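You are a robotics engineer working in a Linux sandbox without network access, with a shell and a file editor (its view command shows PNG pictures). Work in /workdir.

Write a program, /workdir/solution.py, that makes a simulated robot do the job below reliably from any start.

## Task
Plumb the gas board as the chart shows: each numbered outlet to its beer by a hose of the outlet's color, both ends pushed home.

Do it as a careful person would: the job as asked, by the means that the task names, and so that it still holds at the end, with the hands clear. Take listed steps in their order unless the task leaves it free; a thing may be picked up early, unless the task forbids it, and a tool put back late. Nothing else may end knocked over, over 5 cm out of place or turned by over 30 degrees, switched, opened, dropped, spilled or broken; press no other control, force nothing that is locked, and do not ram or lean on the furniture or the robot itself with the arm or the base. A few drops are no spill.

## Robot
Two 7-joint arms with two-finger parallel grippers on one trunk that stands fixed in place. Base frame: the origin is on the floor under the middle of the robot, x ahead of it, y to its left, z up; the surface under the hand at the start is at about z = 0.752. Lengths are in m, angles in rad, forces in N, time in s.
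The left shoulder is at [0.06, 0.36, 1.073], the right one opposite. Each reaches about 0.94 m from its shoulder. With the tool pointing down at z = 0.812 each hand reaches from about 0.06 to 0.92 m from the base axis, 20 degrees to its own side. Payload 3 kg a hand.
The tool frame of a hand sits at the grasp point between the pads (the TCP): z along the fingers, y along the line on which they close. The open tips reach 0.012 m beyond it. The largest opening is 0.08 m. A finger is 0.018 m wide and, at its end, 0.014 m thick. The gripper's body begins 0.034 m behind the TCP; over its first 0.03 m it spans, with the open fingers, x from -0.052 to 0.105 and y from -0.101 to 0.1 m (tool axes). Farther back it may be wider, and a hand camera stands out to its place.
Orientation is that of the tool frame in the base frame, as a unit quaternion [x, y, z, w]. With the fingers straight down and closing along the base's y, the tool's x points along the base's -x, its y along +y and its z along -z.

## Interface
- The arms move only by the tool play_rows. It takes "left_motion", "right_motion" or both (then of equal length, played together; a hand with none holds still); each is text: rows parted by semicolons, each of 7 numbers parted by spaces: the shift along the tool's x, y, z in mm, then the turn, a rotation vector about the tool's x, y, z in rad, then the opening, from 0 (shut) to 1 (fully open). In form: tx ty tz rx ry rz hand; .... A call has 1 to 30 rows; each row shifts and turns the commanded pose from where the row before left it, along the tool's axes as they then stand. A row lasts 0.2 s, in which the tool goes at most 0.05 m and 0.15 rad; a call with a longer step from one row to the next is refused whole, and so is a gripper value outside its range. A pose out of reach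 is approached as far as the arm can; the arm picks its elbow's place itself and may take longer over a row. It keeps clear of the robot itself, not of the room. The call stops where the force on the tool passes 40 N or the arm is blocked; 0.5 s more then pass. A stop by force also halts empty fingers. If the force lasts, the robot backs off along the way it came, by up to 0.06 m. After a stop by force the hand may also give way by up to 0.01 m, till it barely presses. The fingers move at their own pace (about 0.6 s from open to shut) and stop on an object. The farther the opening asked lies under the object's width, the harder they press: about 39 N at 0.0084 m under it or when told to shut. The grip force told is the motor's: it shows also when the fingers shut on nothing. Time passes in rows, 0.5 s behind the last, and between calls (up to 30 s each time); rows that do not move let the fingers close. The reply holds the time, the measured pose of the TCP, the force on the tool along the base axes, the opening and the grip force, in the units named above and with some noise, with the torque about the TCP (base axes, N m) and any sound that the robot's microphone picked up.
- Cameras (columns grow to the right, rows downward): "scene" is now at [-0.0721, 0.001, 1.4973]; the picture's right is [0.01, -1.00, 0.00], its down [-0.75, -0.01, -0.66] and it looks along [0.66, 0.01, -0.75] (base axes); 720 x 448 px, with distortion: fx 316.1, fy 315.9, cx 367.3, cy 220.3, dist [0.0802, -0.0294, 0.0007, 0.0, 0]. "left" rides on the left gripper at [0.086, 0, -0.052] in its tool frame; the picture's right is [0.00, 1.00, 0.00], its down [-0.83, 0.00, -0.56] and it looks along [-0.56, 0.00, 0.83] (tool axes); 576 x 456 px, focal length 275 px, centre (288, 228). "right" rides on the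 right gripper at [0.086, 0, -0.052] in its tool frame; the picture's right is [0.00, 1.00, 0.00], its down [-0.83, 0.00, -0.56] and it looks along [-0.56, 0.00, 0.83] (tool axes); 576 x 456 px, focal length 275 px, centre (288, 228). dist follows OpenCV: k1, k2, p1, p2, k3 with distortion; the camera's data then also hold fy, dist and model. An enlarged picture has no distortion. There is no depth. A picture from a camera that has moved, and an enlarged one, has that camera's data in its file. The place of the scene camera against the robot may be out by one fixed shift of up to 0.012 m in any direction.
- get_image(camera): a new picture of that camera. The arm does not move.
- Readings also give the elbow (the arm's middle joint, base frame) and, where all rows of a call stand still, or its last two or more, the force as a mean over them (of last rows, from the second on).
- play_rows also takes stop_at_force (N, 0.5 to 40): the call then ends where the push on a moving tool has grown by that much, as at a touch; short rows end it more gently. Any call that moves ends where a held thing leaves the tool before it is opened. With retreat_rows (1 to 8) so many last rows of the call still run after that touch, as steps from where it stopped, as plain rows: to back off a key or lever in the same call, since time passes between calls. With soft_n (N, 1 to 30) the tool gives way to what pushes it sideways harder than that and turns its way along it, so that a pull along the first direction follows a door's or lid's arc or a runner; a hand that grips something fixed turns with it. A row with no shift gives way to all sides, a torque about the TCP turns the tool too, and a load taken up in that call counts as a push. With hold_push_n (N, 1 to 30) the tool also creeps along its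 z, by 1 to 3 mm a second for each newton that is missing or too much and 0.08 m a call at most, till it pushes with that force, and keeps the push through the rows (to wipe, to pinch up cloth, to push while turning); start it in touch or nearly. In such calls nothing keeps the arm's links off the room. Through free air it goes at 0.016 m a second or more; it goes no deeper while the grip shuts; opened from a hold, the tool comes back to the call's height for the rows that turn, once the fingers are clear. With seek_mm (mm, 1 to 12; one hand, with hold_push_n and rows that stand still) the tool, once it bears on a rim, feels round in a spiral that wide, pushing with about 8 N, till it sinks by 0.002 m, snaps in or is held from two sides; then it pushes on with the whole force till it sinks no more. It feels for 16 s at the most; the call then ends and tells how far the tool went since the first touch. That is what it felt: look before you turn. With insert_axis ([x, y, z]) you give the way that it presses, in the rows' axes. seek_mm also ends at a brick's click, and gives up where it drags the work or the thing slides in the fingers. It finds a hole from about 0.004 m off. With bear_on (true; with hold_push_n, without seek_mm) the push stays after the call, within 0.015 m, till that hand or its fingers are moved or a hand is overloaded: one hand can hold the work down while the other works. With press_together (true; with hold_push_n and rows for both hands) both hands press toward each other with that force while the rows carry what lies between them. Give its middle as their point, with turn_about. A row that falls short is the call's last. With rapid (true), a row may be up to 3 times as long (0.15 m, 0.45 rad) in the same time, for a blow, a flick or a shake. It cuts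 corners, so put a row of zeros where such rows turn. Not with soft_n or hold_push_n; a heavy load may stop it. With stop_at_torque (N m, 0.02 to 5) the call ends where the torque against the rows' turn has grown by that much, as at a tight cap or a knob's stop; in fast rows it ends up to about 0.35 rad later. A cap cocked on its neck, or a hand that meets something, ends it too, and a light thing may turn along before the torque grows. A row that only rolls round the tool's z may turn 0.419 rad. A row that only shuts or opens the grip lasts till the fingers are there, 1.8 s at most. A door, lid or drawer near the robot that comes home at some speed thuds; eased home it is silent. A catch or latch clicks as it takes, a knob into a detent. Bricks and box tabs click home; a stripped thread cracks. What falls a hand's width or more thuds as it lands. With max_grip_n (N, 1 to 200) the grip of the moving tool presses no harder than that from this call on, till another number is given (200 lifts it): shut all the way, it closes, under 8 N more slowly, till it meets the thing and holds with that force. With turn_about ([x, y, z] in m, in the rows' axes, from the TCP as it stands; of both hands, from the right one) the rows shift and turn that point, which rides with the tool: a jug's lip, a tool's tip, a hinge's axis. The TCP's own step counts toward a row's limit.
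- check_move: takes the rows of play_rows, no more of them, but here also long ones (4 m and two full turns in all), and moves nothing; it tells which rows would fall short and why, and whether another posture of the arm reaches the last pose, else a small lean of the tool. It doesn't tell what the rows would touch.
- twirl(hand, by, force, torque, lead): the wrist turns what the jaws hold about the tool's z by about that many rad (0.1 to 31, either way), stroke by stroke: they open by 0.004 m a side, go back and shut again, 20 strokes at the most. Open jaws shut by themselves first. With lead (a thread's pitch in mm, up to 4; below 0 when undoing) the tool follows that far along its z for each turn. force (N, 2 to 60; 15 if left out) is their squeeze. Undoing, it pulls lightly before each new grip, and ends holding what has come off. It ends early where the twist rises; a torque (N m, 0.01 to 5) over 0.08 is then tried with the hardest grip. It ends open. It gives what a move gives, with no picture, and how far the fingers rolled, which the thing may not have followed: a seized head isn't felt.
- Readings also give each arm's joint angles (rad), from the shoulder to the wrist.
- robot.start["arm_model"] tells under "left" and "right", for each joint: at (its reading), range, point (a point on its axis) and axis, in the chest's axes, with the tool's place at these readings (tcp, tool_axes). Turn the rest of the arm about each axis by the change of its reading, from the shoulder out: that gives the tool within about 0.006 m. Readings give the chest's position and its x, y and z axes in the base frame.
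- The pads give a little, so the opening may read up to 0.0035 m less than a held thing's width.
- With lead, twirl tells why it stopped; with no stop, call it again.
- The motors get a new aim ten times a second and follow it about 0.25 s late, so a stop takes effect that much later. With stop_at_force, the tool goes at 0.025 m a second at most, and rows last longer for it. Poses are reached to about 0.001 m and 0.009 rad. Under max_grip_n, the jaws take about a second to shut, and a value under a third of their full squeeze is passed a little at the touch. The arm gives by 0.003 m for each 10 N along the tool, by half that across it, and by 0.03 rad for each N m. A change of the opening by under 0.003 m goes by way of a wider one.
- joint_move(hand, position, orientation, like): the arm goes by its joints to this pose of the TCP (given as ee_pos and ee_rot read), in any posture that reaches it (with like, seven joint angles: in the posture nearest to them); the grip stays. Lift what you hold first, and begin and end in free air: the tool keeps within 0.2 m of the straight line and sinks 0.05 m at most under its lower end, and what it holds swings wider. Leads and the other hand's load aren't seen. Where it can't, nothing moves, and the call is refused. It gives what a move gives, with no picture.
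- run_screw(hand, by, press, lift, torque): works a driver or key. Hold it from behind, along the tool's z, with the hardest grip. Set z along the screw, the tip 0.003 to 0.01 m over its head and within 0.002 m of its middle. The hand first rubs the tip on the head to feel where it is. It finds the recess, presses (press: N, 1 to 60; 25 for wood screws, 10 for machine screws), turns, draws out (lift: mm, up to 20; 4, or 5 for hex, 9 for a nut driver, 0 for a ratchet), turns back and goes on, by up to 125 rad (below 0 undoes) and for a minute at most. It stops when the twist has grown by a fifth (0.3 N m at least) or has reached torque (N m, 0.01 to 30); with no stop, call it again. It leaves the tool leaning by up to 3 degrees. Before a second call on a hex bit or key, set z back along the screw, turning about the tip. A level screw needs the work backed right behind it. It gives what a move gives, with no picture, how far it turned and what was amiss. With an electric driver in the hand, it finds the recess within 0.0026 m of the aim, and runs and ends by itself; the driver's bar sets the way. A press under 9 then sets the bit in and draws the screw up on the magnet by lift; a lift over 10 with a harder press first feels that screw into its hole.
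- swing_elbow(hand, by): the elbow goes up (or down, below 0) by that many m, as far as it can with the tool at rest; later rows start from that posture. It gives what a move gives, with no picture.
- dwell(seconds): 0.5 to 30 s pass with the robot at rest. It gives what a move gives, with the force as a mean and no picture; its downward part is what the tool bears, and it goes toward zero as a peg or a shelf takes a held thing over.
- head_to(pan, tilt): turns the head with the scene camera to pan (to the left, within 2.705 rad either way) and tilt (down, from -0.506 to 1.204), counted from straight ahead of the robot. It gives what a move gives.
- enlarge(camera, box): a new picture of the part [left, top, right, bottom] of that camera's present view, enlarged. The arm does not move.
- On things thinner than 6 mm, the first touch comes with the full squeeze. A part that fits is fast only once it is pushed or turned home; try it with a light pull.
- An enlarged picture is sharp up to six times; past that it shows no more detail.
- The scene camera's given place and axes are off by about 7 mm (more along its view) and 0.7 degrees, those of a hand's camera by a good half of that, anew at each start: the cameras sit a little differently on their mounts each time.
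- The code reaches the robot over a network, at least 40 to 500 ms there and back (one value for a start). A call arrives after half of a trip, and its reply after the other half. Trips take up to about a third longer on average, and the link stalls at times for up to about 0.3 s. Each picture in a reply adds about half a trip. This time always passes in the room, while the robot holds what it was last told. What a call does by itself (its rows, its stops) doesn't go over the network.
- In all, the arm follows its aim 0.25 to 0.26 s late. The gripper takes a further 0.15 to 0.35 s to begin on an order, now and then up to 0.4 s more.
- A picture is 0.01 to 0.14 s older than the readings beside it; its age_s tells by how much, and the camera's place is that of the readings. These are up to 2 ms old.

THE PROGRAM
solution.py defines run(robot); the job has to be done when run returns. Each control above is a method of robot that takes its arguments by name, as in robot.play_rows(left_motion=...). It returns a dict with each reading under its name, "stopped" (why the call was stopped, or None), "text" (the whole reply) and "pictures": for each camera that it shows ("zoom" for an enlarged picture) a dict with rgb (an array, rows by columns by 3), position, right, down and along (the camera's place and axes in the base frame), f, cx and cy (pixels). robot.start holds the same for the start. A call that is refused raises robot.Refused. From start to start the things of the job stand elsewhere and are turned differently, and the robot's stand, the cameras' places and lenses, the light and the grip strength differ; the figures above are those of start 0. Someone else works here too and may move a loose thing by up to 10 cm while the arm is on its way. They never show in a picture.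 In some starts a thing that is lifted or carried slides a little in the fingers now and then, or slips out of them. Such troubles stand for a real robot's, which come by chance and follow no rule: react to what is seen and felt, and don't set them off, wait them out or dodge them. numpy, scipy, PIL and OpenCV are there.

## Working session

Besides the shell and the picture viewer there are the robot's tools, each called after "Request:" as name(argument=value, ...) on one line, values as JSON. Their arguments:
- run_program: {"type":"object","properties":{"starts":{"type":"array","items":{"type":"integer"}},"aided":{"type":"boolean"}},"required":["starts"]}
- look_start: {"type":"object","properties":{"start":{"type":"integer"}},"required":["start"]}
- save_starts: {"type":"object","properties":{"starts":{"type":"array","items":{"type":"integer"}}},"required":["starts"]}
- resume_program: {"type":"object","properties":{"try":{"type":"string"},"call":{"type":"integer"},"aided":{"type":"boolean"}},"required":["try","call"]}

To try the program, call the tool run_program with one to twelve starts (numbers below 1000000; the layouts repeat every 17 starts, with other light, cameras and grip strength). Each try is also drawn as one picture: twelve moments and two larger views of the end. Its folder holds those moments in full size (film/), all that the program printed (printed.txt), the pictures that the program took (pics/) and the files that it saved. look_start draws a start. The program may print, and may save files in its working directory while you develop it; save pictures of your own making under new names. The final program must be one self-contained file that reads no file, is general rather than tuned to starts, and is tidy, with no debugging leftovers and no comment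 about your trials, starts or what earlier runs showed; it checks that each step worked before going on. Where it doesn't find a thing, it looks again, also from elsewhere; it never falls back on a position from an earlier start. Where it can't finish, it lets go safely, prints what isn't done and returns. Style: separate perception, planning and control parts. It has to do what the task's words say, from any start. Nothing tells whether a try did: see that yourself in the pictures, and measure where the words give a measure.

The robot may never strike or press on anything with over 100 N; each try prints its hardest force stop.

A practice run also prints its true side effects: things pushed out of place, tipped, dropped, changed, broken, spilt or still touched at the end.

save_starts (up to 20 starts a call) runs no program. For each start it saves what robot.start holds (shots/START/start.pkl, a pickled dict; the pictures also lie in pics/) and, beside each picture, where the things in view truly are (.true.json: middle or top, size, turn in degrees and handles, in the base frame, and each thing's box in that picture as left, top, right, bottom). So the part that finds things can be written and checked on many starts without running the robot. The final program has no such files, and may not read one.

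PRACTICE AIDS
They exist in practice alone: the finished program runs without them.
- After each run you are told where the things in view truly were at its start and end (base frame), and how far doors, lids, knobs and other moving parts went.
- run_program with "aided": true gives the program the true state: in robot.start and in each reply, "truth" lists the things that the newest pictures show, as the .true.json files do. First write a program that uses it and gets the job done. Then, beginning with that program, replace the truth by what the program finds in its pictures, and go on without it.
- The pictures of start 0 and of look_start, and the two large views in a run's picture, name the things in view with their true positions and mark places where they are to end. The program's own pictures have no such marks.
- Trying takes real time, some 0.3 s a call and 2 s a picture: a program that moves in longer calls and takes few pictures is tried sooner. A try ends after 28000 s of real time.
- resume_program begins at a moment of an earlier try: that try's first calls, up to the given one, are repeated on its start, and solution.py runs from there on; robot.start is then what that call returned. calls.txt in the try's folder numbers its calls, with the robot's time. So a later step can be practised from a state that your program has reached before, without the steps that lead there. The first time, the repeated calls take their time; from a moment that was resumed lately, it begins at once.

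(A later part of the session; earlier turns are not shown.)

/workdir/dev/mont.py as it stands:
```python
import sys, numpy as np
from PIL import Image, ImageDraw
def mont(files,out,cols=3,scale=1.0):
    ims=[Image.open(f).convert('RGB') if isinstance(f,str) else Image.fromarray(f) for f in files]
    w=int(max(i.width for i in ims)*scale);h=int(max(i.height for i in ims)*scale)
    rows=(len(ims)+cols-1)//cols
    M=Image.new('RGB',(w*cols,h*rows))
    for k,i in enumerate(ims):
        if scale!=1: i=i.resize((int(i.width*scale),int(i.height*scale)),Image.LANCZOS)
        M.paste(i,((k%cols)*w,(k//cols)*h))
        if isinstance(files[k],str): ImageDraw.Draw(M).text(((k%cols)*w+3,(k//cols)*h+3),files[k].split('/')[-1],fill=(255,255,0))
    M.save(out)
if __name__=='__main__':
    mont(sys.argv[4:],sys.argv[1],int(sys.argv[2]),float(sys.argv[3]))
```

Request:
run_program(starts=[0], aided=true)

```text
start 0: the program ran to its end; ended at 39 s after 32 calls; force stops 0; side effects: none; picture: runs/005_start0/film.png
truly, at the start (base frame, m): red gas hose middle [0.488, 0.344, 0.744]; red hose plug middle [0.469, 0.25, 0.748], turned -170.0 degrees; red hose plug middle [0.536, 0.261, 0.748], turned -171.0 degrees; red gas hose middle [0.619, -0.427, 0.744]; red hose plug middle [0.587, -0.337, 0.748], turned -1.0 degrees; red hose plug middle [0.655, -0.339, 0.748], turned -1.0 degrees; red gas hose middle [0.736, 0.317, 0.744]; red hose plug middle [0.721, 0.223, 0.748], turned -169.0 degrees; red hose plug middle [0.787, 0.236, 0.748], turned -169.0 degrees; red gas hose middle [0.721, -0.366, 0.744]; red hose plug middle [0.73, -0.271, 0.748], turned -26.0 degrees; red hose plug middle [0.791, -0.301, 0.748], turned -26.0 degrees; blue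 gas hose middle [0.64, 0.359, 0.744]; blue hose plug middle [0.593, 0.276, 0.748], turned 171.0 degrees; blue hose plug middle [0.66, 0.266, 0.748], turned 171.0 degrees; blue gas hose middle [0.462, -0.396, 0.744]
truly, at the end (base frame, m): red gas hose middle [0.488, 0.344, 0.744]; red hose plug middle [0.469, 0.25, 0.748], turned -170.0 degrees; red hose plug middle [0.536, 0.261, 0.748], turned -171.0 degrees; red gas hose middle [0.601, -0.016, 0.765]; red hose plug middle [0.523, 0.05, 0.76], turned 27.0 degrees; red hose plug middle [0.632, 0.086, 0.782], turned 0.0 degrees; red gas hose middle [0.736, 0.317, 0.744]; red hose plug middle [0.721, 0.223, 0.748], turned -169.0 degrees; red hose plug middle [0.787, 0.236, 0.748], turned -169.0 degrees; red gas hose middle [0.714, -0.365, 0.744]; red hose plug middle [0.722, -0.27, 0.748], turned -28.0 degrees; red hose plug middle [0.791, -0.302, 0.748], turned -31.0 degrees; blue gas hose middle [0.64, 0.359, 0.744]; blue hose plug middle [0.593, 0.276, 0.748], turned 171.0 degrees; blue hose plug middle [0.66, 0.266, 0.748], turned 171.0 degrees; blue gas hose middle [0.462, -0.396, 0.744]
632, 0.0731, 0.792] | right_ee_rot: [-0.705, 0.709, -0.007, -0.012] | right_contact_force: [-1.2, -7.2, -0.6] | right_mean force: [-1.55, -7.64, 0.57] | right_moment: [-0.09, 0.06, 0.04] | right_opening: 0.0163 | right_grasp_force: 39.2
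clock: 29.0 | right_ee_pos: [0.6319, 0.073, 0.792] | right_ee_rot: [-0.704, 0.71, -0.007, -0.011] | right_contact_force: [0.1, -3.0, -1.5] | right_mean force: [0.42, -2.78, -1.22] | right_moment: [-0.12, 0.01, -0.02] | right_opening: 0.0163 | right_grasp_force: 38.6
clock: 30.2 | right_ee_pos: [0.6319, 0.073, 0.792] | right_ee_rot: [-0.705, 0.71, -0.007, -0.01] | right_contact_force: [1.7, 1.8, -3.1] | right_mean force: [2.24, 2.21, -2.77] | right_moment: [-0.07, -0.03, -0.08] | right_opening: 0.0163 | right_grasp_force: 38.7
clock: 31.4 | right_ee_pos: [0.6318, 0.073, 0.792] | right_ee_rot: [-0.704, 0.71, -0.007, -0.008] | right_contact_force: [3.3, 5.8, -4.1] | right_mean force: [3.62, 6.65, -4.49] | right_moment: [-0.08, -0.05, -0.08] | right_opening: 0.0163 | right_grasp_force: 38.9
    {'name': 'red gas hose', 'centre': [0.601, -0.016, 0.765], 'corners': [[0.533, 0.03, 0.76], [0.586, -0.063, 0.756], [0.638, -0.051, 0.765], [0.632, 0.063, 0.782]], 'top_z': 0.782}
    {'name': 'red hose plug', 'centre': [0.523, 0.05, 0.76], 'yaw': 27.0, 'tilt': 90, 'foot_top_z': [0.751, 0.769]}
    {'name': 'red hose plug', 'centre': [0.632, 0.086, 0.782], 'yaw': 0.0, 'tilt': 90, 'foot_top_z': [0.774, 0.79]}
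go right [0.6318 0.073  0.892 ] -> [0.632, 0.0685, 0.8917] None F [0.3, -0.1, -0.7] op 0.0325 clk 34.8 [] 0.8s
    {'name': 'red gas hose', 'centre': [0.601, -0.016, 0.765], 'corners': [[0.533, 0.03, 0.76], [0.586, -0.063, 0.756], [0.638, -0.051, 0.765], [0.632, 0.063, 0.782]], 'top_z': 0.782}
    {'name': 'red hose plug', 'centre': [0.523, 0.05, 0.76], 'yaw': 27.0, 'tilt': 90, 'foot_top_z': [0.751, 0.769]}
    {'name': 'red hose plug', 'centre': [0.632, 0.086, 0.782], 'yaw': 0.0, 'tilt': 90, 'foot_top_z': [0.774, 0.79]}
go right [ 0.5 -0.3  1. ] -> [0.5013, -0.2986, 1.0045] None F [0.6, -0.4, 0.0] op 0.0325 clk 38.5 [] 2.7s
    {'name': 'red gas hose', 'centre': [0.601, -0.016, 0.765], 'corners': [[0.533, 0.03, 0.76], [0.586, -0.063, 0.756], [0.638, -0.051, 0.765], [0.632, 0.063, 0.782]], 'top_z': 0.782}
    {'name': 'red hose plug', 'centre': [0.523, 0.05, 0.76], 'yaw': 27.0, 'tilt': 90, 'foot_top_z': [0.751, 0.769]}
    {'name': 'red hose plug', 'centre': [0.632, 0.086, 0.782], 'yaw': 0.0, 'tilt': 90, 'foot_top_z': [0.774, 0.79]}
```

```bash
cd /workdir; P=runs/005_start0/pics; head -42 runs/005_start0/printed.txt | cut -c1-600; python3 dev/mont.py tmp/a.png 4 0.68 $(ls $P/*.png | tail -n +4)
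```

```text
go left [0.45 0.45 1.1 ] -> [0.4493, 0.4499, 1.1004] None F [-0.3, 0.0, 0.2] op 0.0801 clk 2.2 [] 1.2s
go right [ 0.655 -0.351  0.9  ] -> [0.6528, -0.3511, 0.9001] None F [-0.4, 0.9, -0.2] op 0.0362 clk 5.7 [] 1.9s
go right [ 0.655 -0.351  0.79 ] -> [0.657, -0.3511, 0.7888] None F [-0.2, 0.0, -0.3] op 0.0362 clk 6.9 [] 2.0s
go right [ 0.655 -0.351  0.754] -> [0.6548, -0.3516, 0.7579] stopped in row 1 (right hand): the force on the tool changed by as much as was asked; the commanded pose now lies on the row's line, as far along as the tool got F [0.0, -0.4, 2.2] op 0.0362 clk 9.1 [] 2.2s
go right [ 0.655 -0.351  1.05 ] -> [0.6555, -0.3514, 1.0539] None F [0.2, -0.7, -1.0] op 0.0163 clk 12.7 [] 3.6s
go right [ 0.629 -0.03   1.05 ] -> [0.6268, -0.0295, 1.0485] None F [0.8, 0.0, -0.7] op 0.0163 clk 15.2 [] 3.9s
go right [0.629 0.    0.9  ] -> [0.6314, -0.0002, 0.9002] None F [-1.3, 0.0, -0.4] op 0.0163 clk 16.6 [] 1.8s
['stopped', 'text', '2.58 times; it has an f, cx and cy of its own', 'truth', 'pictures'] 2.58 times; it has an f, cx and cy of its own
go right [0.629 0.04  0.795] -> [0.6267, 0.0393, 0.7948] None F [0.1, 0.1, 0.3] op 0.0163 clk 17.9 [] 1.7s
    {'name': 'red gas hose', 'centre': [0.592, -0.044, 0.766], 'corners': [[0.534, 0.011, 0.76], [0.573, -0.089, 0.756], [0.629, -0.078, 0.767], [0.626, 0.03, 0.784]], 'top_z': 0.784}
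    {'name': 'red hose plug', 'centre': [0.528, 0.033, 0.76], 'yaw': 18.0, 'tilt': 90, 'foot_top_z': [0.751, 0.77]}
    {'name': 'red hose plug', 'centre': [0.626, 0.052, 0.784], 'yaw': -1.0, 'tilt': 90, 'foot_top_z': [0.776, 0.792]}
    {'name': 'red gas hose', 'centre': [0.592, -0.044, 0.765], 'corners': [[0.534, 0.011, 0.76], [0.573, -0.089, 0.756], [0.625, -0.085, 0.766], [0.626, 0.03, 0.784]], 'top_z': 0.784}
    {'name': 'red hose plug', 'centre': [0.528, 0.033, 0.76], 'yaw': 18.0, 'tilt': 90, 'foot_top_z': [0.751, 0.77]}
    {'name': 'red hose plug', 'centre': [0.626, 0.052, 0.784], 'yaw': -1.0, 'tilt': 90, 'foot_top_z': [0.776, 0.792]}
go right [0.629 0.075 0.795] -> [0.6278, 0.0579, 0.7942] stopped in row 1 (right hand): the force on the tool changed by as much as was asked; the commanded pose now lies on the row's line, as far along as the tool got F [-0.3, -1.4, -0.4] op 0.0163 clk 20.0 [] 2.4s
clock: 20.0 | right_ee_pos: [0.6278, 0.0579, 0.7942] | right_ee_rot: [-0.706, 0.708, 0.001, -0.001] | right_contact_force: [-0.3, -1.4, -0.4] | right_moment: [-0.02, -0.03, -0.04] | right_opening: 0.0163 | right_grasp_force: 39.1 | stopped in row 1 (right hand): the force on the tool changed by as much as was asked; the commanded pose now lies on the row's line, as far along as the tool got
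    {'name': 'red gas hose', 'centre': [0.597, -0.028, 0.765], 'corners': [[0.533, 0.022, 0.76], [0.581, -0.075, 0.756], [0.632, -0.066, 0.766], [0.627, 0.048, 0.784]], 'top_z': 0.784}
    {'name': 'red hose plug', 'centre': [0.524, 0.043, 0.76], 'yaw': 23.0, 'tilt': 90, 'foot_top_z': [0.751, 0.77]}
    {'name': 'red hose plug', 'centre': [0.628, 0.071, 0.784], 'yaw': -1.0, 'tilt': 90, 'foot_top_z': [0.776, 0.792]}
clock: 24.1 | right_ee_pos: [0.6318, 0.0729, 0.7924] | right_ee_rot: [-0.705, 0.709, -0.006, -0.009] | right_contact_force: [-0.1, -2.1, -1.2] | right_mean force: [0.91, -8.26, -0.26] | right_moment: [0.0, -0.02, 0.01] | right_opening: 0.0163 | right_grasp_force: 39.3 | the right tool went since the first touch: [0.0033, 0.0146, -0.0012] | heard: snap | stopped in row 2 (right hand): it sank and bears again, or is held from two sides; the commanded pose is now the measured one
    {'name': 'red gas hose', 'centre': [0.601, -0.016, 0.765], 'corners': [[0.533, 0.03, 0.76], [0.586, -0.064, 0.756], [0.638, -0.051, 0.766], [0.632, 0.063, 0.782]], 'top_z': 0.782}
    {'name': 'red hose plug', 'centre': [0.523, 0.05, 0.76], 'yaw': 27.0, 'tilt': 90, 'foot_top_z': [0.751, 0.77]}
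    {'name': 'red hose plug', 'centre': [0.632, 0.086, 0.782], 'yaw': 0.0, 'tilt': 89, 'foot_top_z': [0.774, 0.79]}
clock: 25.3 | right_ee_pos: [0.632, 0.0731, 0.7921] | right_ee_rot: [-0.705, 0.709, -0.007, -0.012] | right_contact_force: [-5.0, -13.9, 4.4] | right_moment: [-0.04, 0.04, 0.11] | right_opening: 0.0163 | right_grasp_force: 39.0
    {'name': 'red gas hose', 'centre': [0.601, -0.016, 0.765], 'corners': [[0.533, 0.03, 0.76], [0.586, -0.063, 0.756], [0.638, -0.051, 0.765], [0.632, 0.063, 0.782]], 'top_z': 0.782}
    {'name': 'red hose plug', 'centre': [0.523, 0.05, 0.76], 'yaw': 27.0, 'tilt': 90, 'foot_top_z': [0.751, 0.769]}
    {'name': 'red hose plug', 'centre': [0.632, 0.086, 0.782], 'yaw': 0.0, 'tilt': 90, 'foot_top_z': [0.774, 0.79]}
clock: 26.7 | right_ee_pos: [0.632, 0.0731, 0.7921] | right_ee_rot: [-0.705, 0.709, -0.007, -0.012] | right_contact_force: [-3.7, -12.9, 0.9] | right_mean force: [-3.31, -12.9, 1.33] | right_moment: [-0.09, 0.02, 0.09] | right_opening: 0.0163 | right_grasp_force: 39.3
clock: 27.8 | right_ee_pos: [0.632, 0.0731, 0.792] | right_ee_rot: [-0.705, 0.709, -0.007, -0.012] | right_contact_force: [-1.2, -7.2, -0.6] | right_mean force: [-1.55, -7.64, 0.57] | right_moment: [-0.09, 0.06, 0.04] | right_opening: 0.0163 | right_grasp_force: 39.2
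clock: 29.0 | right_ee_pos: [0.6319, 0.073, 0.792] | right_ee_rot: [-0.704, 0.71, -0.007, -0.011] | right_contact_force: [0.1, -3.0, -1.5] | right_mean force: [0.42, -2.78, -1.22] | right_moment: [-0.12, 0.01, -0.02] | right_opening: 0.0163 | right_grasp_force: 38.6
clock: 30.2 | right_ee_pos: [0.6319, 0.073, 0.792] | right_ee_rot: [-0.705, 0.71, -0.007, -0.01] | right_contact_force: [1.7, 1.8, -3.1] | right_mean force: [2.24, 2.21, -2.77] | right_moment: [-0.07, -0.03, -0.08] | right_opening: 0.0163 | right_grasp_force: 38.7
clock: 31.4 | right_ee_pos: [0.6318, 0.073, 0.792] | right_ee_rot: [-0.704, 0.71, -0.007, -0.008] | right_contact_force: [3.3, 5.8, -4.1] | right_mean force: [3.62, 6.65, -4.49] | right_moment: [-0.08, -0.05, -0.08] | right_opening: 0.0163 | right_grasp_force: 38.9
    {'name': 'red gas hose', 'centre': [0.601, -0.016, 0.765], 'corners': [[0.533, 0.03, 0.76], [0.586, -0.063, 0.756], [0.638, -0.051, 0.765], [0.632, 0.063, 0.782]], 'top_z': 0.782}
    {'name': 'red hose plug', 'centre': [0.523, 0.05, 0.76], 'yaw': 27.0, 'tilt': 90, 'foot_top_z': [0.751, 0.769]}
    {'name': 'red hose plug', 'centre': [0.632, 0.086, 0.782], 'yaw': 0.0, 'tilt': 90, 'foot_top_z': [0.774, 0.79]}
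go right [0.6318 0.073  0.892 ] -> [0.632, 0.0685, 0.8917] None F [0.3, -0.1, -0.7] op 0.0325 clk 34.8 [] 0.8s
    {'name': 'red gas hose', 'centre': [0.601, -0.016, 0.765], 'corners': [[0.533, 0.03, 0.76], [0.586, -0.063, 0.756], [0.638, -0.051, 0.765], [0.632, 0.063, 0.782]], 'top_z': 0.782}
    {'name': 'red hose plug', 'centre': [0.523, 0.05, 0.76], 'yaw': 27.0, 'tilt': 90, 'foot_top_z': [0.751, 0.769]}
    {'name': 'red hose plug', 'centre': [0.632, 0.086, 0.782], 'yaw': 0.0, 'tilt': 90, 'foot_top_z': [0.774, 0.79]}
go right [ 0.5 -0.3  1. ] -> [0.5013, -0.2986, 1.0045] None F [0.6, -0.4, 0.0] op 0.0325 clk 38.5 [] 2.7s
    {'name': 'red gas hose', 'centre': [0.601, -0.016, 0.765], 'corners': [[0.533, 0.03, 0.76], [0.586, -0.063, 0.756], [0.638, -0.051, 0.765], [0.632, 0.063, 0.782]], 'top_z': 0.782}
```

View /workdir/tmp/a.png

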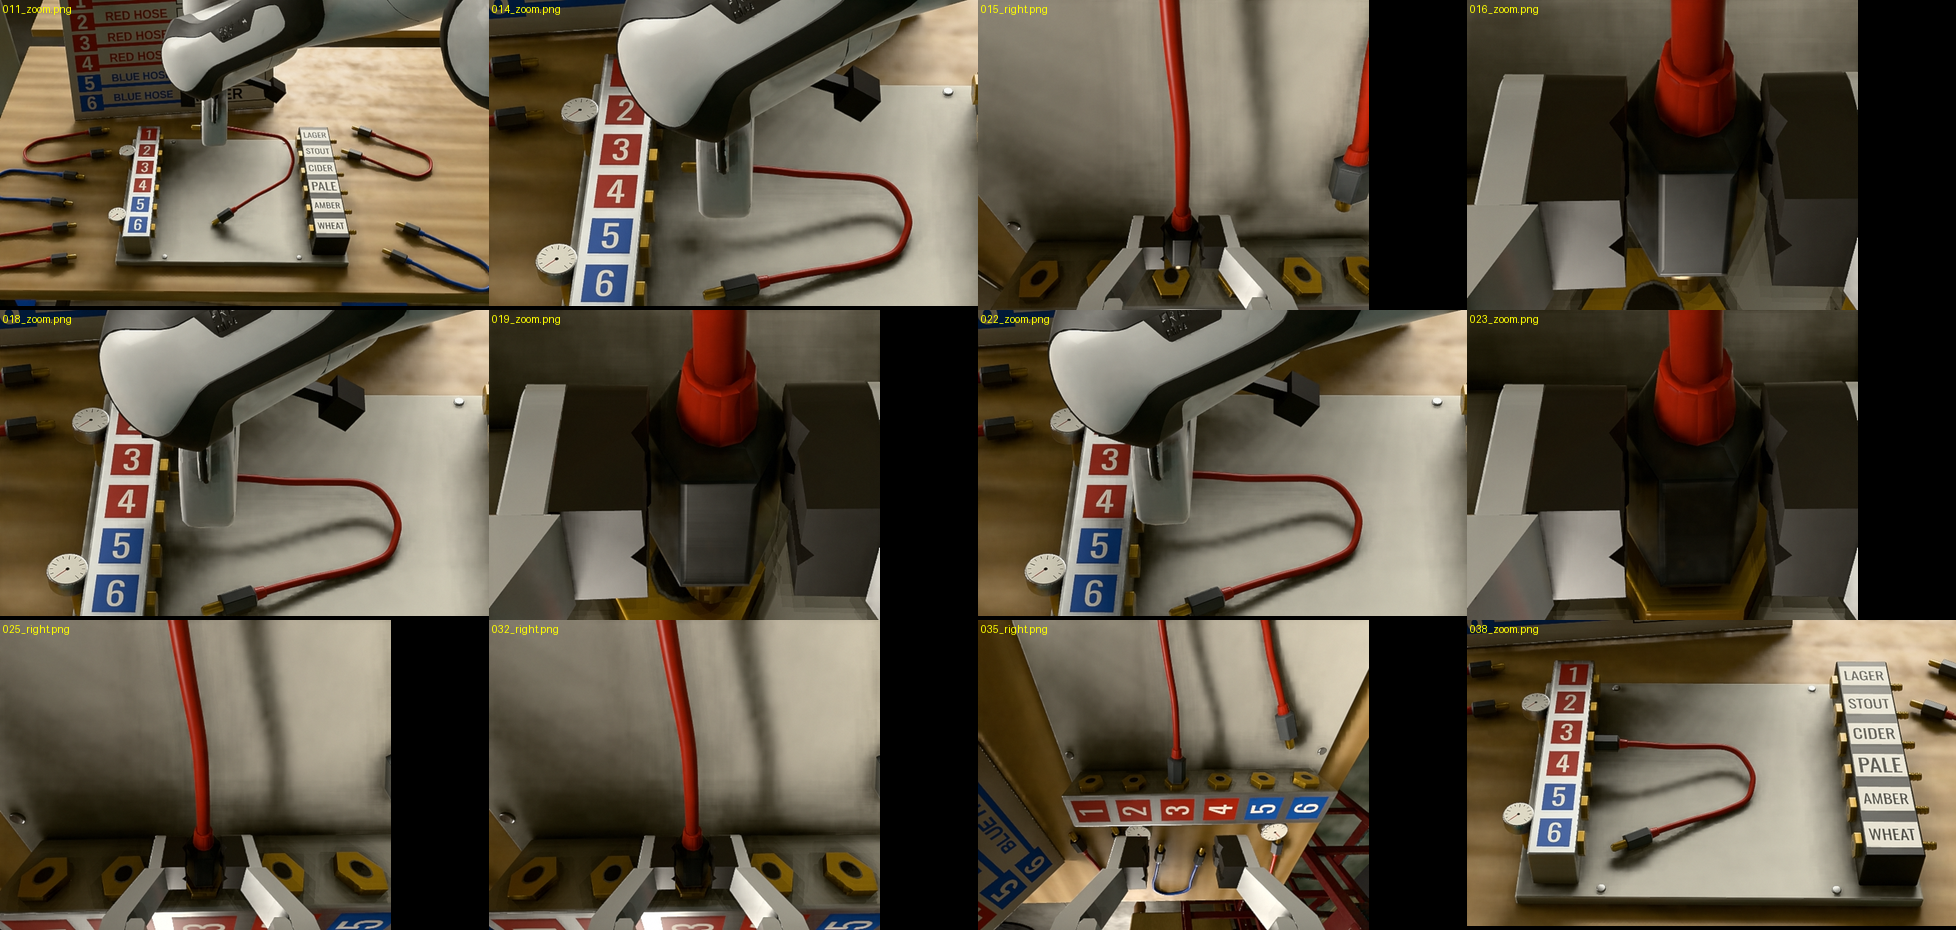

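```bash
cd /workdir; cat > dev/t_board.py <<'EOF'
import pickle, numpy as np, cv2, sys
sys.path.insert(0,'dev')
from mont import mont
def project(p,X):
    d=X-p['position']; z=d@p['along']; x=d@p['right']/z; y=d@p['down']/z
    if 'dist' in p:
        k1,k2,p1,p2,k3=p['dist']; r=x*x+y*y; g=1+k1*r+k2*r*r+k3*r**3
        x,y=x*g+2*p1*x*y+p2*(r+2*x*x), y*g+p1*(r+2*y*y)+2*p2*x*y
    return p['cx']+p['f']*x-0.5, p['cy']+p.get('fy',p['f'])*y-0.5
def top(p,z,res=0.002):
    xs=np.arange(1.1,0.3,-res); ys=np.arange(0.7,-0.8,-res)
    X=np.stack([*np.meshgrid(xs,ys,indexing='ij'),np.full((len(xs),len(ys)),z)],-1)
    u,v=project(p,X)
    return cv2.remap(p['rgb'],u.astype('f4'),v.astype('f4'),cv2.INTER_CUBIC)
ims=[]
for s in range(17):
    p=pickle.load(open(f'shots/{s}/start.pkl','rb'))['pictures']['scene']
    im=top(p,0.742,0.0025)
    for x in np.arange(0.4,1.1,0.1): cv2.line(im,(0,int((1.1-x)/.0025)),(12,int((1.1-x)/.0025)),(0,255,0),1)
    for y in np.arange(-0.7,0.7,0.1): cv2.line(im,(int((0.7-y)/.0025),310),(int((0.7-y)/.0025),320),(0,255,0),1)
    im=np.ascontiguousarray(im[20:,50:570]); cv2.putText(im,str(s),(5,20),0,0.7,(255,255,0),2)
    ims.append(im)
mont(ims,'tmp/a.png',3)
EOF
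python3 dev/t_board.py
```

```text
(no output)
```

View /workdir/tmp/a.png

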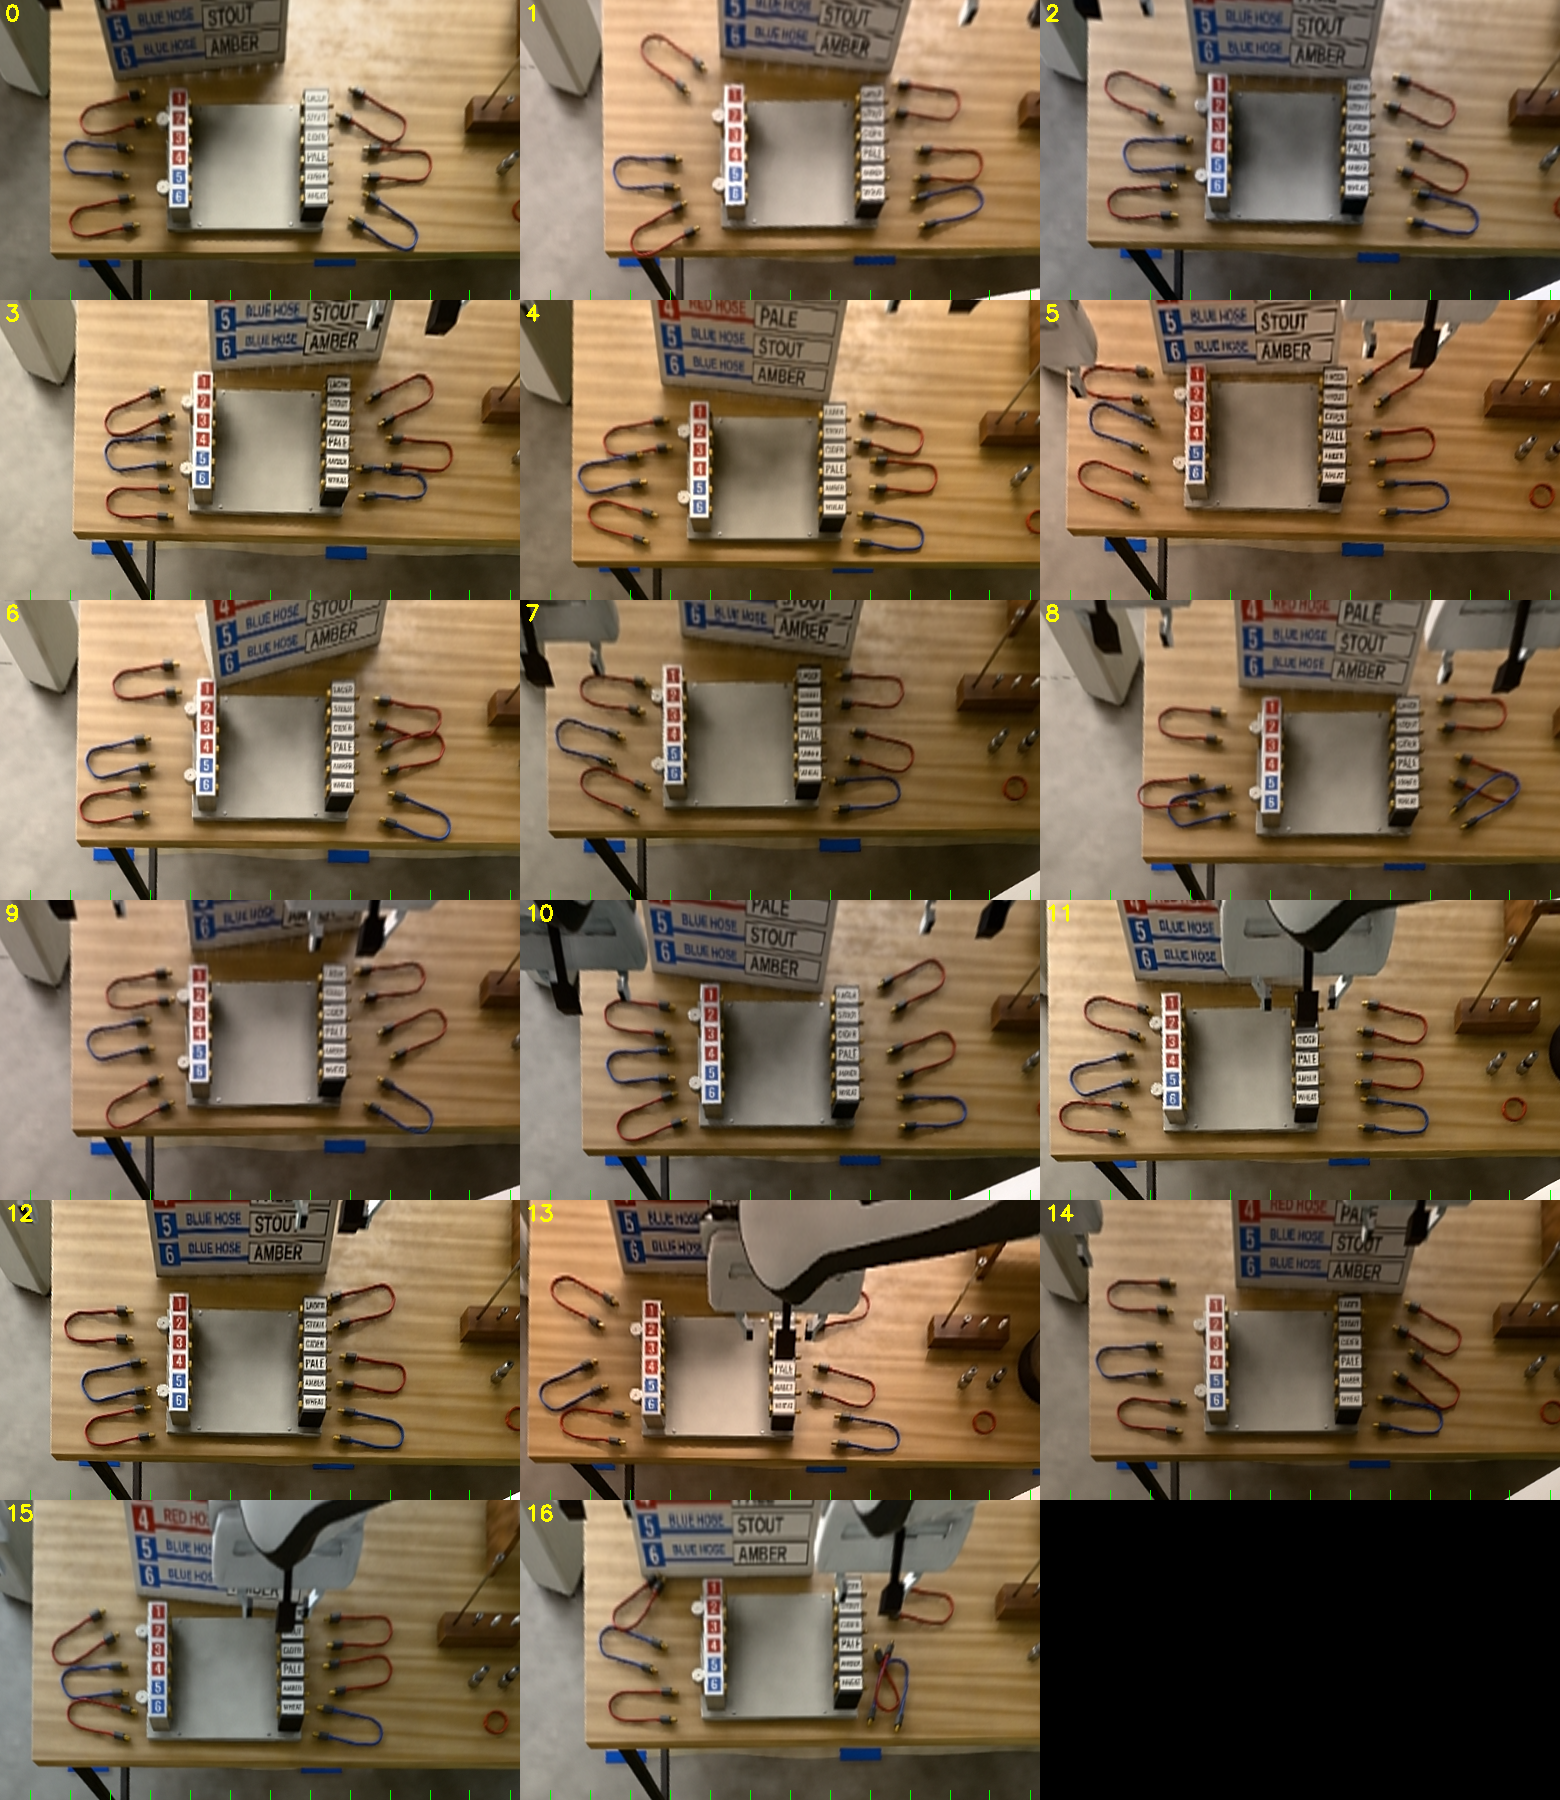

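```bash
cd /workdir; python3 - <<'EOF'
import pickle,numpy as np
from scipy.spatial.transform import Rotation as Rot
np.set_printoptions(precision=4,suppress=True)
for s in range(0,17,2):
    d=pickle.load(open(f'shots/{s}/start.pkl','rb'))
    o=[]
    for h in('left','right'):
        p=d['pictures'][h];R=Rot.from_quat(d[h+'_ee_rot']).as_matrix()
        o+=[R.T@(p['position']-d[h+'_ee_pos']),R.T@p['along'],p['f']]
    print(s,*o)
EOF
cat > dev/p0_head.py <<'EOF'
"""Plumb the gas board: join each numbered outlet to its beer with a hose of the outlet's colour.

Parts: geometry, the things' measures, perception, planning, control, and the job itself.
Lengths are in m, angles in rad, forces in N, all in the base frame unless said otherwise.
"""
import itertools
from dataclasses import dataclass, field

import cv2
import numpy as np
from scipy import ndimage
from scipy.optimize import least_squares, linear_sum_assignment
from scipy.spatial import cKDTree
from scipy.spatial.transform import Rotation

HANDS = ("left", "right")
UP = np.array([0.0, 0.0, 1.0])


# ----------------------------------------------------------------------------------------------
# Geometry
# ----------------------------------------------------------------------------------------------

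def unit(v):
    v = np.asarray(v, float)
    return v / np.maximum(np.linalg.norm(v, axis=-1, keepdims=True), 1e-12)


def wrap(angle):
    return (angle + np.pi) % (2 * np.pi) - np.pi


def turn(rotvec):
    return Rotation.from_rotvec(rotvec).as_matrix()


def level(heading):
    """The level unit vector with this heading."""
    return np.array([np.cos(heading), np.sin(heading), 0.0])


def heading_of(v):
    return float(np.arctan2(v[1], v[0]))


@dataclass
class Pose:
    """A frame: origin p, axes in the columns of R."""
    p: np.ndarray
    R: np.ndarray

    def __matmul__(self, other):
        return Pose(self.p + self.R @ other.p, self.R @ other.R)

    def inverse(self):
        return Pose(-self.R.T @ self.p, self.R.T)

    def apply(self, points):
        return np.asarray(points, float) @ self.R.T + self.p

    def local(self, points):
        return (np.asarray(points, float) - self.p) @ self.R

    def shifted(self, by):
        return Pose(self.p + by, self.R)

    def nudged(self, six):
        """This frame, shifted and turned along its own axes."""
        return self @ Pose(np.asarray(six[:3], float), turn(six[3:6]))


def tool_down(position, heading, pitch=0.0, roll=0.0):
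    """Fingers down, the camera looking along the heading; pitch turns its view downward."""
    R = turn(UP * heading) @ np.diag([-1.0, 1.0, -1.0]) @ turn([roll, 0, 0]) @ turn([0, pitch, 0])
    return Pose(np.asarray(position, float), R)
EOF
cat > dev/p2_view.py <<'EOF'


class View:
    """A picture without distortion, and the pose of its camera (right, down, along)."""

    def __init__(self, picture, mount_error=None):
        self.rgb = picture["rgb"]
        axes = np.array([picture[k] for k in ("right", "down", "along")], float).T
        self.told = Pose(np.array(picture["position"], float),
                         Rotation.from_matrix(axes).as_matrix())
        self.pose = self.told if mount_error is None else self.told.nudged(mount_error)
        self.f = picture["f"]
        self.centre = np.array([picture["cx"], picture["cy"]]) - 0.5

    def project(self, points, pose=None):
        q = (pose or self.pose).local(points)
        return self.centre + self.f * q[..., :2] / np.maximum(q[..., 2:], 1e-3)

    def rays(self, pixels):
        q = (np.asarray(pixels, float) - self.centre) / self.f
        return unit(np.concatenate([q, np.ones_like(q[..., :1])], -1) @ self.pose.R.T)

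    def at_height(self, pixels, z):
        d = self.rays(pixels)
        return self.pose.p + d * ((z - self.pose.p[2]) / d[..., 2:])

    def shows(self, pixels, margin=0):
        h, w = self.rgb.shape[:2]
        u, v = pixels[..., 0], pixels[..., 1]
        return (u >= margin) & (u <= w - 1 - margin) & (v >= margin) & (v <= h - 1 - margin)

    def sample(self, points, image=None):
        """The picture (or a map made from it) at a 2-d array of points in the room."""
        uv = self.project(points).astype(np.float32)
        return cv2.remap(self.rgb if image is None else image, uv[..., 0], uv[..., 1],
                         cv2.INTER_LINEAR, borderMode=cv2.BORDER_CONSTANT)


class Plan:
    """A level grid over the table: rows along x, columns along y."""

    def __init__(self, low, high, step):
        self.low, self.step = np.asarray(low, float)[:2], step
        self.axes = [np.arange(a, b, step) for a, b in zip(low[:2], high[:2])]

    def points(self, z):
        x, y = np.meshgrid(*self.axes, indexing="ij")
        return np.stack([x, y, np.full_like(x, z)], -1)

    def place(self, cell):
        return self.low + self.step * np.asarray(cell, float)


def ramp(x, low, high):
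    return np.clip((x - low) / (high - low), 0, 1).astype(np.float32)


def hose_colours(rgb):
    """How red and how blue each pixel is, from 0 to 1."""
    r, g, b = np.moveaxis(rgb.astype(np.float32), -1, 0) + 8
    return {"red": ramp((r - g) / r, 0.40, 0.60) * ramp((g - b) / (r - b + 1), 0.40, 0.25),
            "blue": ramp((b - r) / b, 0.25, 0.50)}


def stencil(boxes, heading, step):
    """A filter that sums weight * (mean over box) for boxes (x, y, half x, half y, weight)."""
    reach = max(np.hypot(abs(b[0]) + b[2], abs(b[1]) + b[3]) for b in boxes)
    n = int(reach / step) + 2
    x, y = np.meshgrid(*[np.arange(-n, n + 1) * step] * 2, indexing="ij")
    a = x * np.cos(heading) + y * np.sin(heading)
    c = y * np.cos(heading) - x * np.sin(heading)
    kernel = np.zeros_like(x)
    for bx, by, hx, hy, weight in boxes:
        inside = (np.clip((hx - abs(a - bx)) / step + 0.5, 0, 1)
                  * np.clip((hy - abs(c - by)) / step + 0.5, 0, 1))
        kernel += weight * inside / inside.sum()
    return kernel.astype(np.float32)


def find_board(view):
    """The board's rough frame, by its row of coloured numbers and its row of white labels."""
    grid = Plan((0.2, -0.7), (1.15, 0.7), 0.004)
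    z = PLATE_Z + BAR_TOP
    top = view.sample(grid.points(z)).astype(np.float32) + 8
    r, g, b = np.moveaxis(top, -1, 0)
    coloured = np.maximum(ramp((r - g) / r, 0.2, 0.5) * ramp((g - b) / (r - b + 1), 0.4, 0.25),
                          ramp((b - r) / b, 0.15, 0.4))
    light = np.log(top.min(-1))
    between = (SOCKET_X[1:] + SOCKET_X[:-1]) / 2
    numbers = [(x, NUMBER_Y, 0.011, 0.010, 1 / 6) for x in SOCKET_X]
    numbers += [(x, NUMBER_Y, 0.003, 0.010, -1 / 10) for x in between]
    numbers += [(0, NUMBER_Y + s * 0.024, 0.13, 0.004, -1 / 4) for s in (-1, 1)]
    labels = [(x, LABEL_Y, 0.011, 0.016, 1 / 6) for x in SOCKET_X]
    labels += [(x, LABEL_Y, 0.003, 0.016, -1 / 5) for x in between]
    best = (0.0, None)
    for heading in np.radians(np.arange(-40, 41, 2)):
        one = cv2.filter2D(coloured, -1, stencil(numbers, heading, grid.step))
        two = cv2.filter2D(light, -1, stencil(labels, heading, grid.step))
        two = cv2.dilate(two, np.ones((3, 3)))
        score = np.sqrt(np.clip(one, 0, None) * np.clip(two, 0, 0.6))
        cell = np.unravel_index(score.argmax(), score.shape)
        if score[cell] > best[0]:
            best = (score[cell], Pose(np.append(grid.place(cell), PLATE_Z), turn(UP * heading)))
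    return best
EOF
cat > dev/p1_dims.py <<'EOF'


PLATE_Z = 0.752
BAR_TOP = 0.050
SOCKET_X = 0.045 * (2.5 - np.arange(6))
NUMBER_Y, LABEL_Y = 0.146, -0.149
EOF
cat > dev/p5_ctl.py <<'EOF'


class Body:
    """The arms and cameras. It keeps the commanded pose of each hand, since rows start there."""

    def __init__(self, robot):
        self.robot = robot
        self.reading = robot.start
        self.aim = {hand: self.pose(hand) for hand in HANDS}
        self.grip = {hand: 1.0 for hand in HANDS}
        self.mount_error = {hand: np.zeros(6) for hand in HANDS}

    def pose(self, hand):
        return Pose(np.array(self.reading[hand + "_ee_pos"], float),
                    Rotation.from_quat(self.reading[hand + "_ee_rot"]).as_matrix())

    def look(self, camera, box=None):
        if box is None:
            picture = self.robot.get_image(camera=camera)["pictures"][camera]
        else:
            picture = self.robot.enlarge(camera=camera, box=[int(v) for v in box])["pictures"]["zoom"]
        return View(picture, self.mount_error.get(camera))

    @staticmethod
    def rows(start, poses, grip):
        rows = []
        for pose in poses:
            step = start.inverse() @ pose
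            numbers = [*(1000 * step.p), *Rotation.from_matrix(step.R).as_rotvec(), grip]
            rows.append(" ".join(f"{v:.5f}" for v in numbers))
            start = pose
        return ";".join(rows)

    def play(self, paths, **options):
        count = max(len(path) for path in paths.values())
        paths = {hand: path + path[-1:] * (count - len(path)) for hand, path in paths.items()}
        for first in range(0, count, 30):
            part = {hand: path[first:first + 30] for hand, path in paths.items()}
            motions = {hand + "_motion": self.rows(self.aim[hand], poses, self.grip[hand])
                       for hand, poses in part.items()}
            self.reading = self.robot.play_rows(**motions, **options)
            stopped = self.reading["stopped"]
            for hand, poses in part.items():
                self.aim[hand] = self.pose(hand) if stopped else poses[-1]
            if stopped:
                return False
        return True


def glide(start, goals, shift=0.045, angle=0.14):
    """Row poses along straight legs through the goals, easing in and out."""
    knots = [start] + list(goals)
    turns = [Rotation.from_matrix(a.R.T @ b.R).as_rotvec() for a, b in zip(knots, knots[1:])]
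    lengths = [max(np.linalg.norm(b.p - a.p) / shift, np.linalg.norm(t) / angle, 1e-6)
               for a, b, t in zip(knots, knots[1:], turns)]
    ends = np.cumsum([0.0] + lengths)
    count = int(np.ceil(ends[-1])) + (2 if ends[-1] > 1 else 0)
    speeds = np.minimum(1.0, np.minimum(np.arange(1, count + 1), np.arange(count, 0, -1)) / 2)
    poses = []
    for s in np.cumsum(speeds) / speeds.sum() * ends[-1]:
        k = min(int(np.searchsorted(ends, s, "right")) - 1, len(lengths) - 1)
        t = (s - ends[k]) / lengths[k]
        a, b = knots[k], knots[k + 1]
        poses.append(Pose(a.p + t * (b.p - a.p), a.R @ turn(t * turns[k])))
    return poses
EOF
cat > dev/build.sh <<'EOF'
#!/bin/bash
cd /workdir; cat dev/p[0-9]_*.py > dev/core.py
EOF
chmod +x dev/build.sh; dev/build.sh; python3 - <<'EOF'
import sys; sys.path.insert(0,'/workdir/dev')
from core import *
import pickle,time
for s in range(17):
    p=pickle.load(open(f'/workdir/shots/{s}/start.pkl','rb'))['pictures']['scene']
    K=np.array([[p['f'],0,p['cx']-.5],[0,p['fy'],p['cy']-.5],[0,0,1]])
    p['rgb']=cv2.undistort(p['rgb'],K,p['dist'])
    t=time.time();sc,b=find_board(View(p)); print(s,round(sc,2),b.p.round(3),np.degrees(heading_of(b.R[:,0])).round(),round(time.time()-t,1))
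EOF
```

```text
0 [ 0.0866  0.0009 -0.0512] [-0.5621 -0.0012  0.827 ] 275.1 [ 0.0861 -0.0005 -0.052 ] [-0.5622 -0.0002  0.827 ] 275.1
2 [ 0.0862 -0.0004 -0.0513] [-0.562   0.0012  0.8272] 275.1 [ 0.0871  0.0002 -0.0521] [-0.5621  0.0012  0.8271] 275.1
4 [ 0.0858  0.0005 -0.0514] [-0.562  -0.0002  0.8271] 275.1 [ 0.0864 -0.0006 -0.0524] [-0.5621 -0.0004  0.827 ] 275.1
6 [ 0.0871 -0.0002 -0.0512] [-0.5627  0.0003  0.8267] 275.1 [ 0.0859  0.0006 -0.0521] [-0.5629  0.0005  0.8265] 275.1
8 [ 0.0861  0.0001 -0.0512] [-0.5621  0.      0.827 ] 275.1 [ 0.0865 -0.0002 -0.0522] [-0.5624  0.0001  0.8269] 275.1
10 [ 0.0868 -0.0003 -0.0513] [-0.5621 -0.0002  0.8271] 275.1 [ 0.0862  0.0003 -0.0521] [-0.5623 -0.0001  0.827 ] 275.1
12 [ 0.084  -0.0006 -0.0484] [-0.5618 -0.0001  0.8273] 275.1 [ 0.0866  0.0002 -0.0521] [-0.5619 -0.0002  0.8272] 275.1
14 [ 0.0861  0.     -0.0513] [-0.5636  0.0001  0.826 ] 275.1 [ 0.0866 -0.0003 -0.0518] [-0.5635 -0.0004  0.8261] 275.1
16 [ 0.0862  0.0003 -0.0515] [-0.5633  0.0004  0.8263] 275.1 [ 0.0865 -0.0002 -0.052 ] [-0.5632  0.0002  0.8263] 275.1/workdir/dev/core.py:167: RuntimeWarning: divide by zero encountered in divide
  coloured = np.maximum(ramp((r - g) / r, 0.2, 0.5) * ramp((g - b) / (r - b + 1), 0.4, 0.25),
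/workdir/dev/core.py:167: RuntimeWarning: invalid value encountered in divide
  coloured = np.maximum(ramp((r - g) / r, 0.2, 0.5) * ramp((g - b) / (r - b + 1), 0.4, 0.25),
Traceback (most recent call last):
  File "<stdin>", line 8, in <module>
AttributeError: 'NoneType' object has no attribute 'p'
```

```bash
cd /workdir; sed -i 's|(g - b) / (r - b + 1)|(g - b) / (abs(r - b) + 1)|' dev/p2_view.py; dev/build.sh; python3 - <<'EOF'
import sys; sys.path.insert(0,'/workdir/dev')
from core import *
import pickle,time
for s in range(17):
    p=pickle.load(open(f'/workdir/shots/{s}/start.pkl','rb'))['pictures']['scene']
    K=np.array([[p['f'],0,p['cx']-.5],[0,p['fy'],p['cy']-.5],[0,0,1]])
    p['rgb']=cv2.undistort(p['rgb'],K,p['dist'])
    t=time.time();sc,b=find_board(View(p)); print(s,round(sc,2),b.p.round(3),np.degrees(heading_of(b.R[:,0])).round(),round(time.time()-t,1))
EOF
```

```text
0 0.56 [ 0.62  -0.028  0.752] 0.0 1.6
1 0.54 [ 0.628 -0.112  0.752] 0.0 1.9
2 0.62 [ 0.648 -0.028  0.752] 0.0 1.7
3 0.62 [ 0.664 -0.084  0.752] 0.0 1.7
4 0.58 [ 0.596 -0.028  0.752] 0.0 1.6
5 0.62 [0.672 0.024 0.752] -2.0 1.6
6 0.58 [ 0.648 -0.092  0.752] 0.0 1.6
7 0.59 [0.676 0.032 0.752] 0.0 1.7
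8 0.62 [ 0.604 -0.148  0.752] 0.0 1.7
9 0.54 [ 0.676 -0.076  0.752] 0.0 1.6
10 0.64 [ 0.632 -0.056  0.752] 0.0 1.6
11 0.58 [0.616 0.08  0.752] 0.0 1.9
12 0.68 [ 0.612 -0.028  0.752] 0.0 1.9
13 0.59 [0.648 0.084 0.752] 2.0 1.7
14 0.52 [ 0.608 -0.02   0.752] 0.0 1.6
15 0.62 [0.596 0.02  0.752] 0.0 1.7
16 0.64 [ 0.648 -0.064  0.752] 0.0 1.7
```

```bash
cd /workdir; cat >> dev/p1_dims.py <<'EOF'
SOCKET_Y, SOCKET_Z = 0.125, 0.030

# The hand camera on its mount, in the tool frame.
CAMERA = Pose(np.array([0.086, 0.0, -0.052]),
              np.array([[0.0, -0.827, -0.562], [1.0, 0.0, 0.0], [0.0, -0.562, 0.827]]))


def looking_at(target, distance, heading, pitch):
    """The tool pose from which the hand camera has the target in the middle of its picture."""
    tool = tool_down(np.zeros(3), heading, pitch)
    return tool.shifted(target - (tool @ CAMERA).apply([0, 0, distance]))
EOF
dev/build.sh; cat > solution.py <<'EOF'
import sys,pickle,time; sys.path.insert(0,'/workdir/dev')
from core import *
def run(robot):
    t0=time.time()
    b=Body(robot); D={}
    park={'left':tool_down([0.40,0.50,1.05],0),'right':tool_down([0.40,-0.50,1.05],0)}
    b.play({h:glide(b.aim[h],[park[h]]) for h in HANDS})
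    b.reading=robot.head_to(pan=0,tilt=0.75)
    v=b.look('scene',[120,60,600,360]); D['scene']=v
    sc,board=find_board(v); print(sc,board.p); D['board']=board
    def box(v0,pts):
        uv=v0.project(pts); return [*uv.min(0),*uv.max(0)]
    p=robot.get_image(camera='scene')['pictures']['scene']; v0=View(p); D['scene0']=p
    D['chart']=b.look('scene',box(v0,board.apply([[0.2,0.27,0],[0.2,-0.27,0],[0.35,0.27,0.33],[0.35,-0.27,0.33]])))
    D['labels']=b.look('scene',box(v0,board.apply([[x,y,0.05] for x in(-.16,.16) for y in (-.19,.19)])))
    for h in HANDS:
        s=1 if h=='left' else -1
        D['s_'+h]=b.look('scene',box(v0,board.apply([[x,s*y,0.0] for x in(-.24,.28) for y in (.17,.5)])))
    for h in HANDS:
        s=1 if h=='left' else -1
        for k,(bar,d,hd,pt) in enumerate([(s,0.24,60,5),(s,0.18,70,-12),(0,0.23,0,34),(-s,0.25,60,5),(-s,0.18,80,-12)]):
            goal=looking_at(board.apply([0,bar*SOCKET_Y,SOCKET_Z]),d,np.radians(hd)*bar,np.radians(pt))
            if k==0: b.play({h:glide(b.aim[h],[Pose(np.array([goal.p[0]-0.05,goal.p[1],1.0]),goal.R)])})
            path=glide(b.aim[h],[goal])
            ok=b.play({h:path+path[-1:]})
            v=b.look(h); D[h,k]=(v,bar,b.pose(h))
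            m=b.pose(h).inverse()@v.told
            print(h,k,ok,b.reading['stopped'],(b.pose(h).p-goal.p).round(4),m.p.round(4),m.R[:,2].round(4),b.reading['clock'])
        for k,(dx,dy) in enumerate([(0.0,0.33),(0.06,0.27)]):
            goal=looking_at(board.apply([dx,s*dy,0]),0.36,0,np.radians(30))
            path=glide(b.aim[h],[Pose(np.array([*b.aim[h].p[:2],1.0]),b.aim[h].R),goal] if k==0 else [goal])
            ok=b.play({h:path+path[-1:]})
            D[h,'top',k]=b.look(h)
            print(h,'top',ok,b.reading['stopped'],goal.p.round(3))
        b.play({h:glide(b.aim[h],[park[h]])})
    pickle.dump(D,open('D.pkl','wb'))
    print('real',time.time()-t0,t0)
EOF
```

```text
(no output)
```

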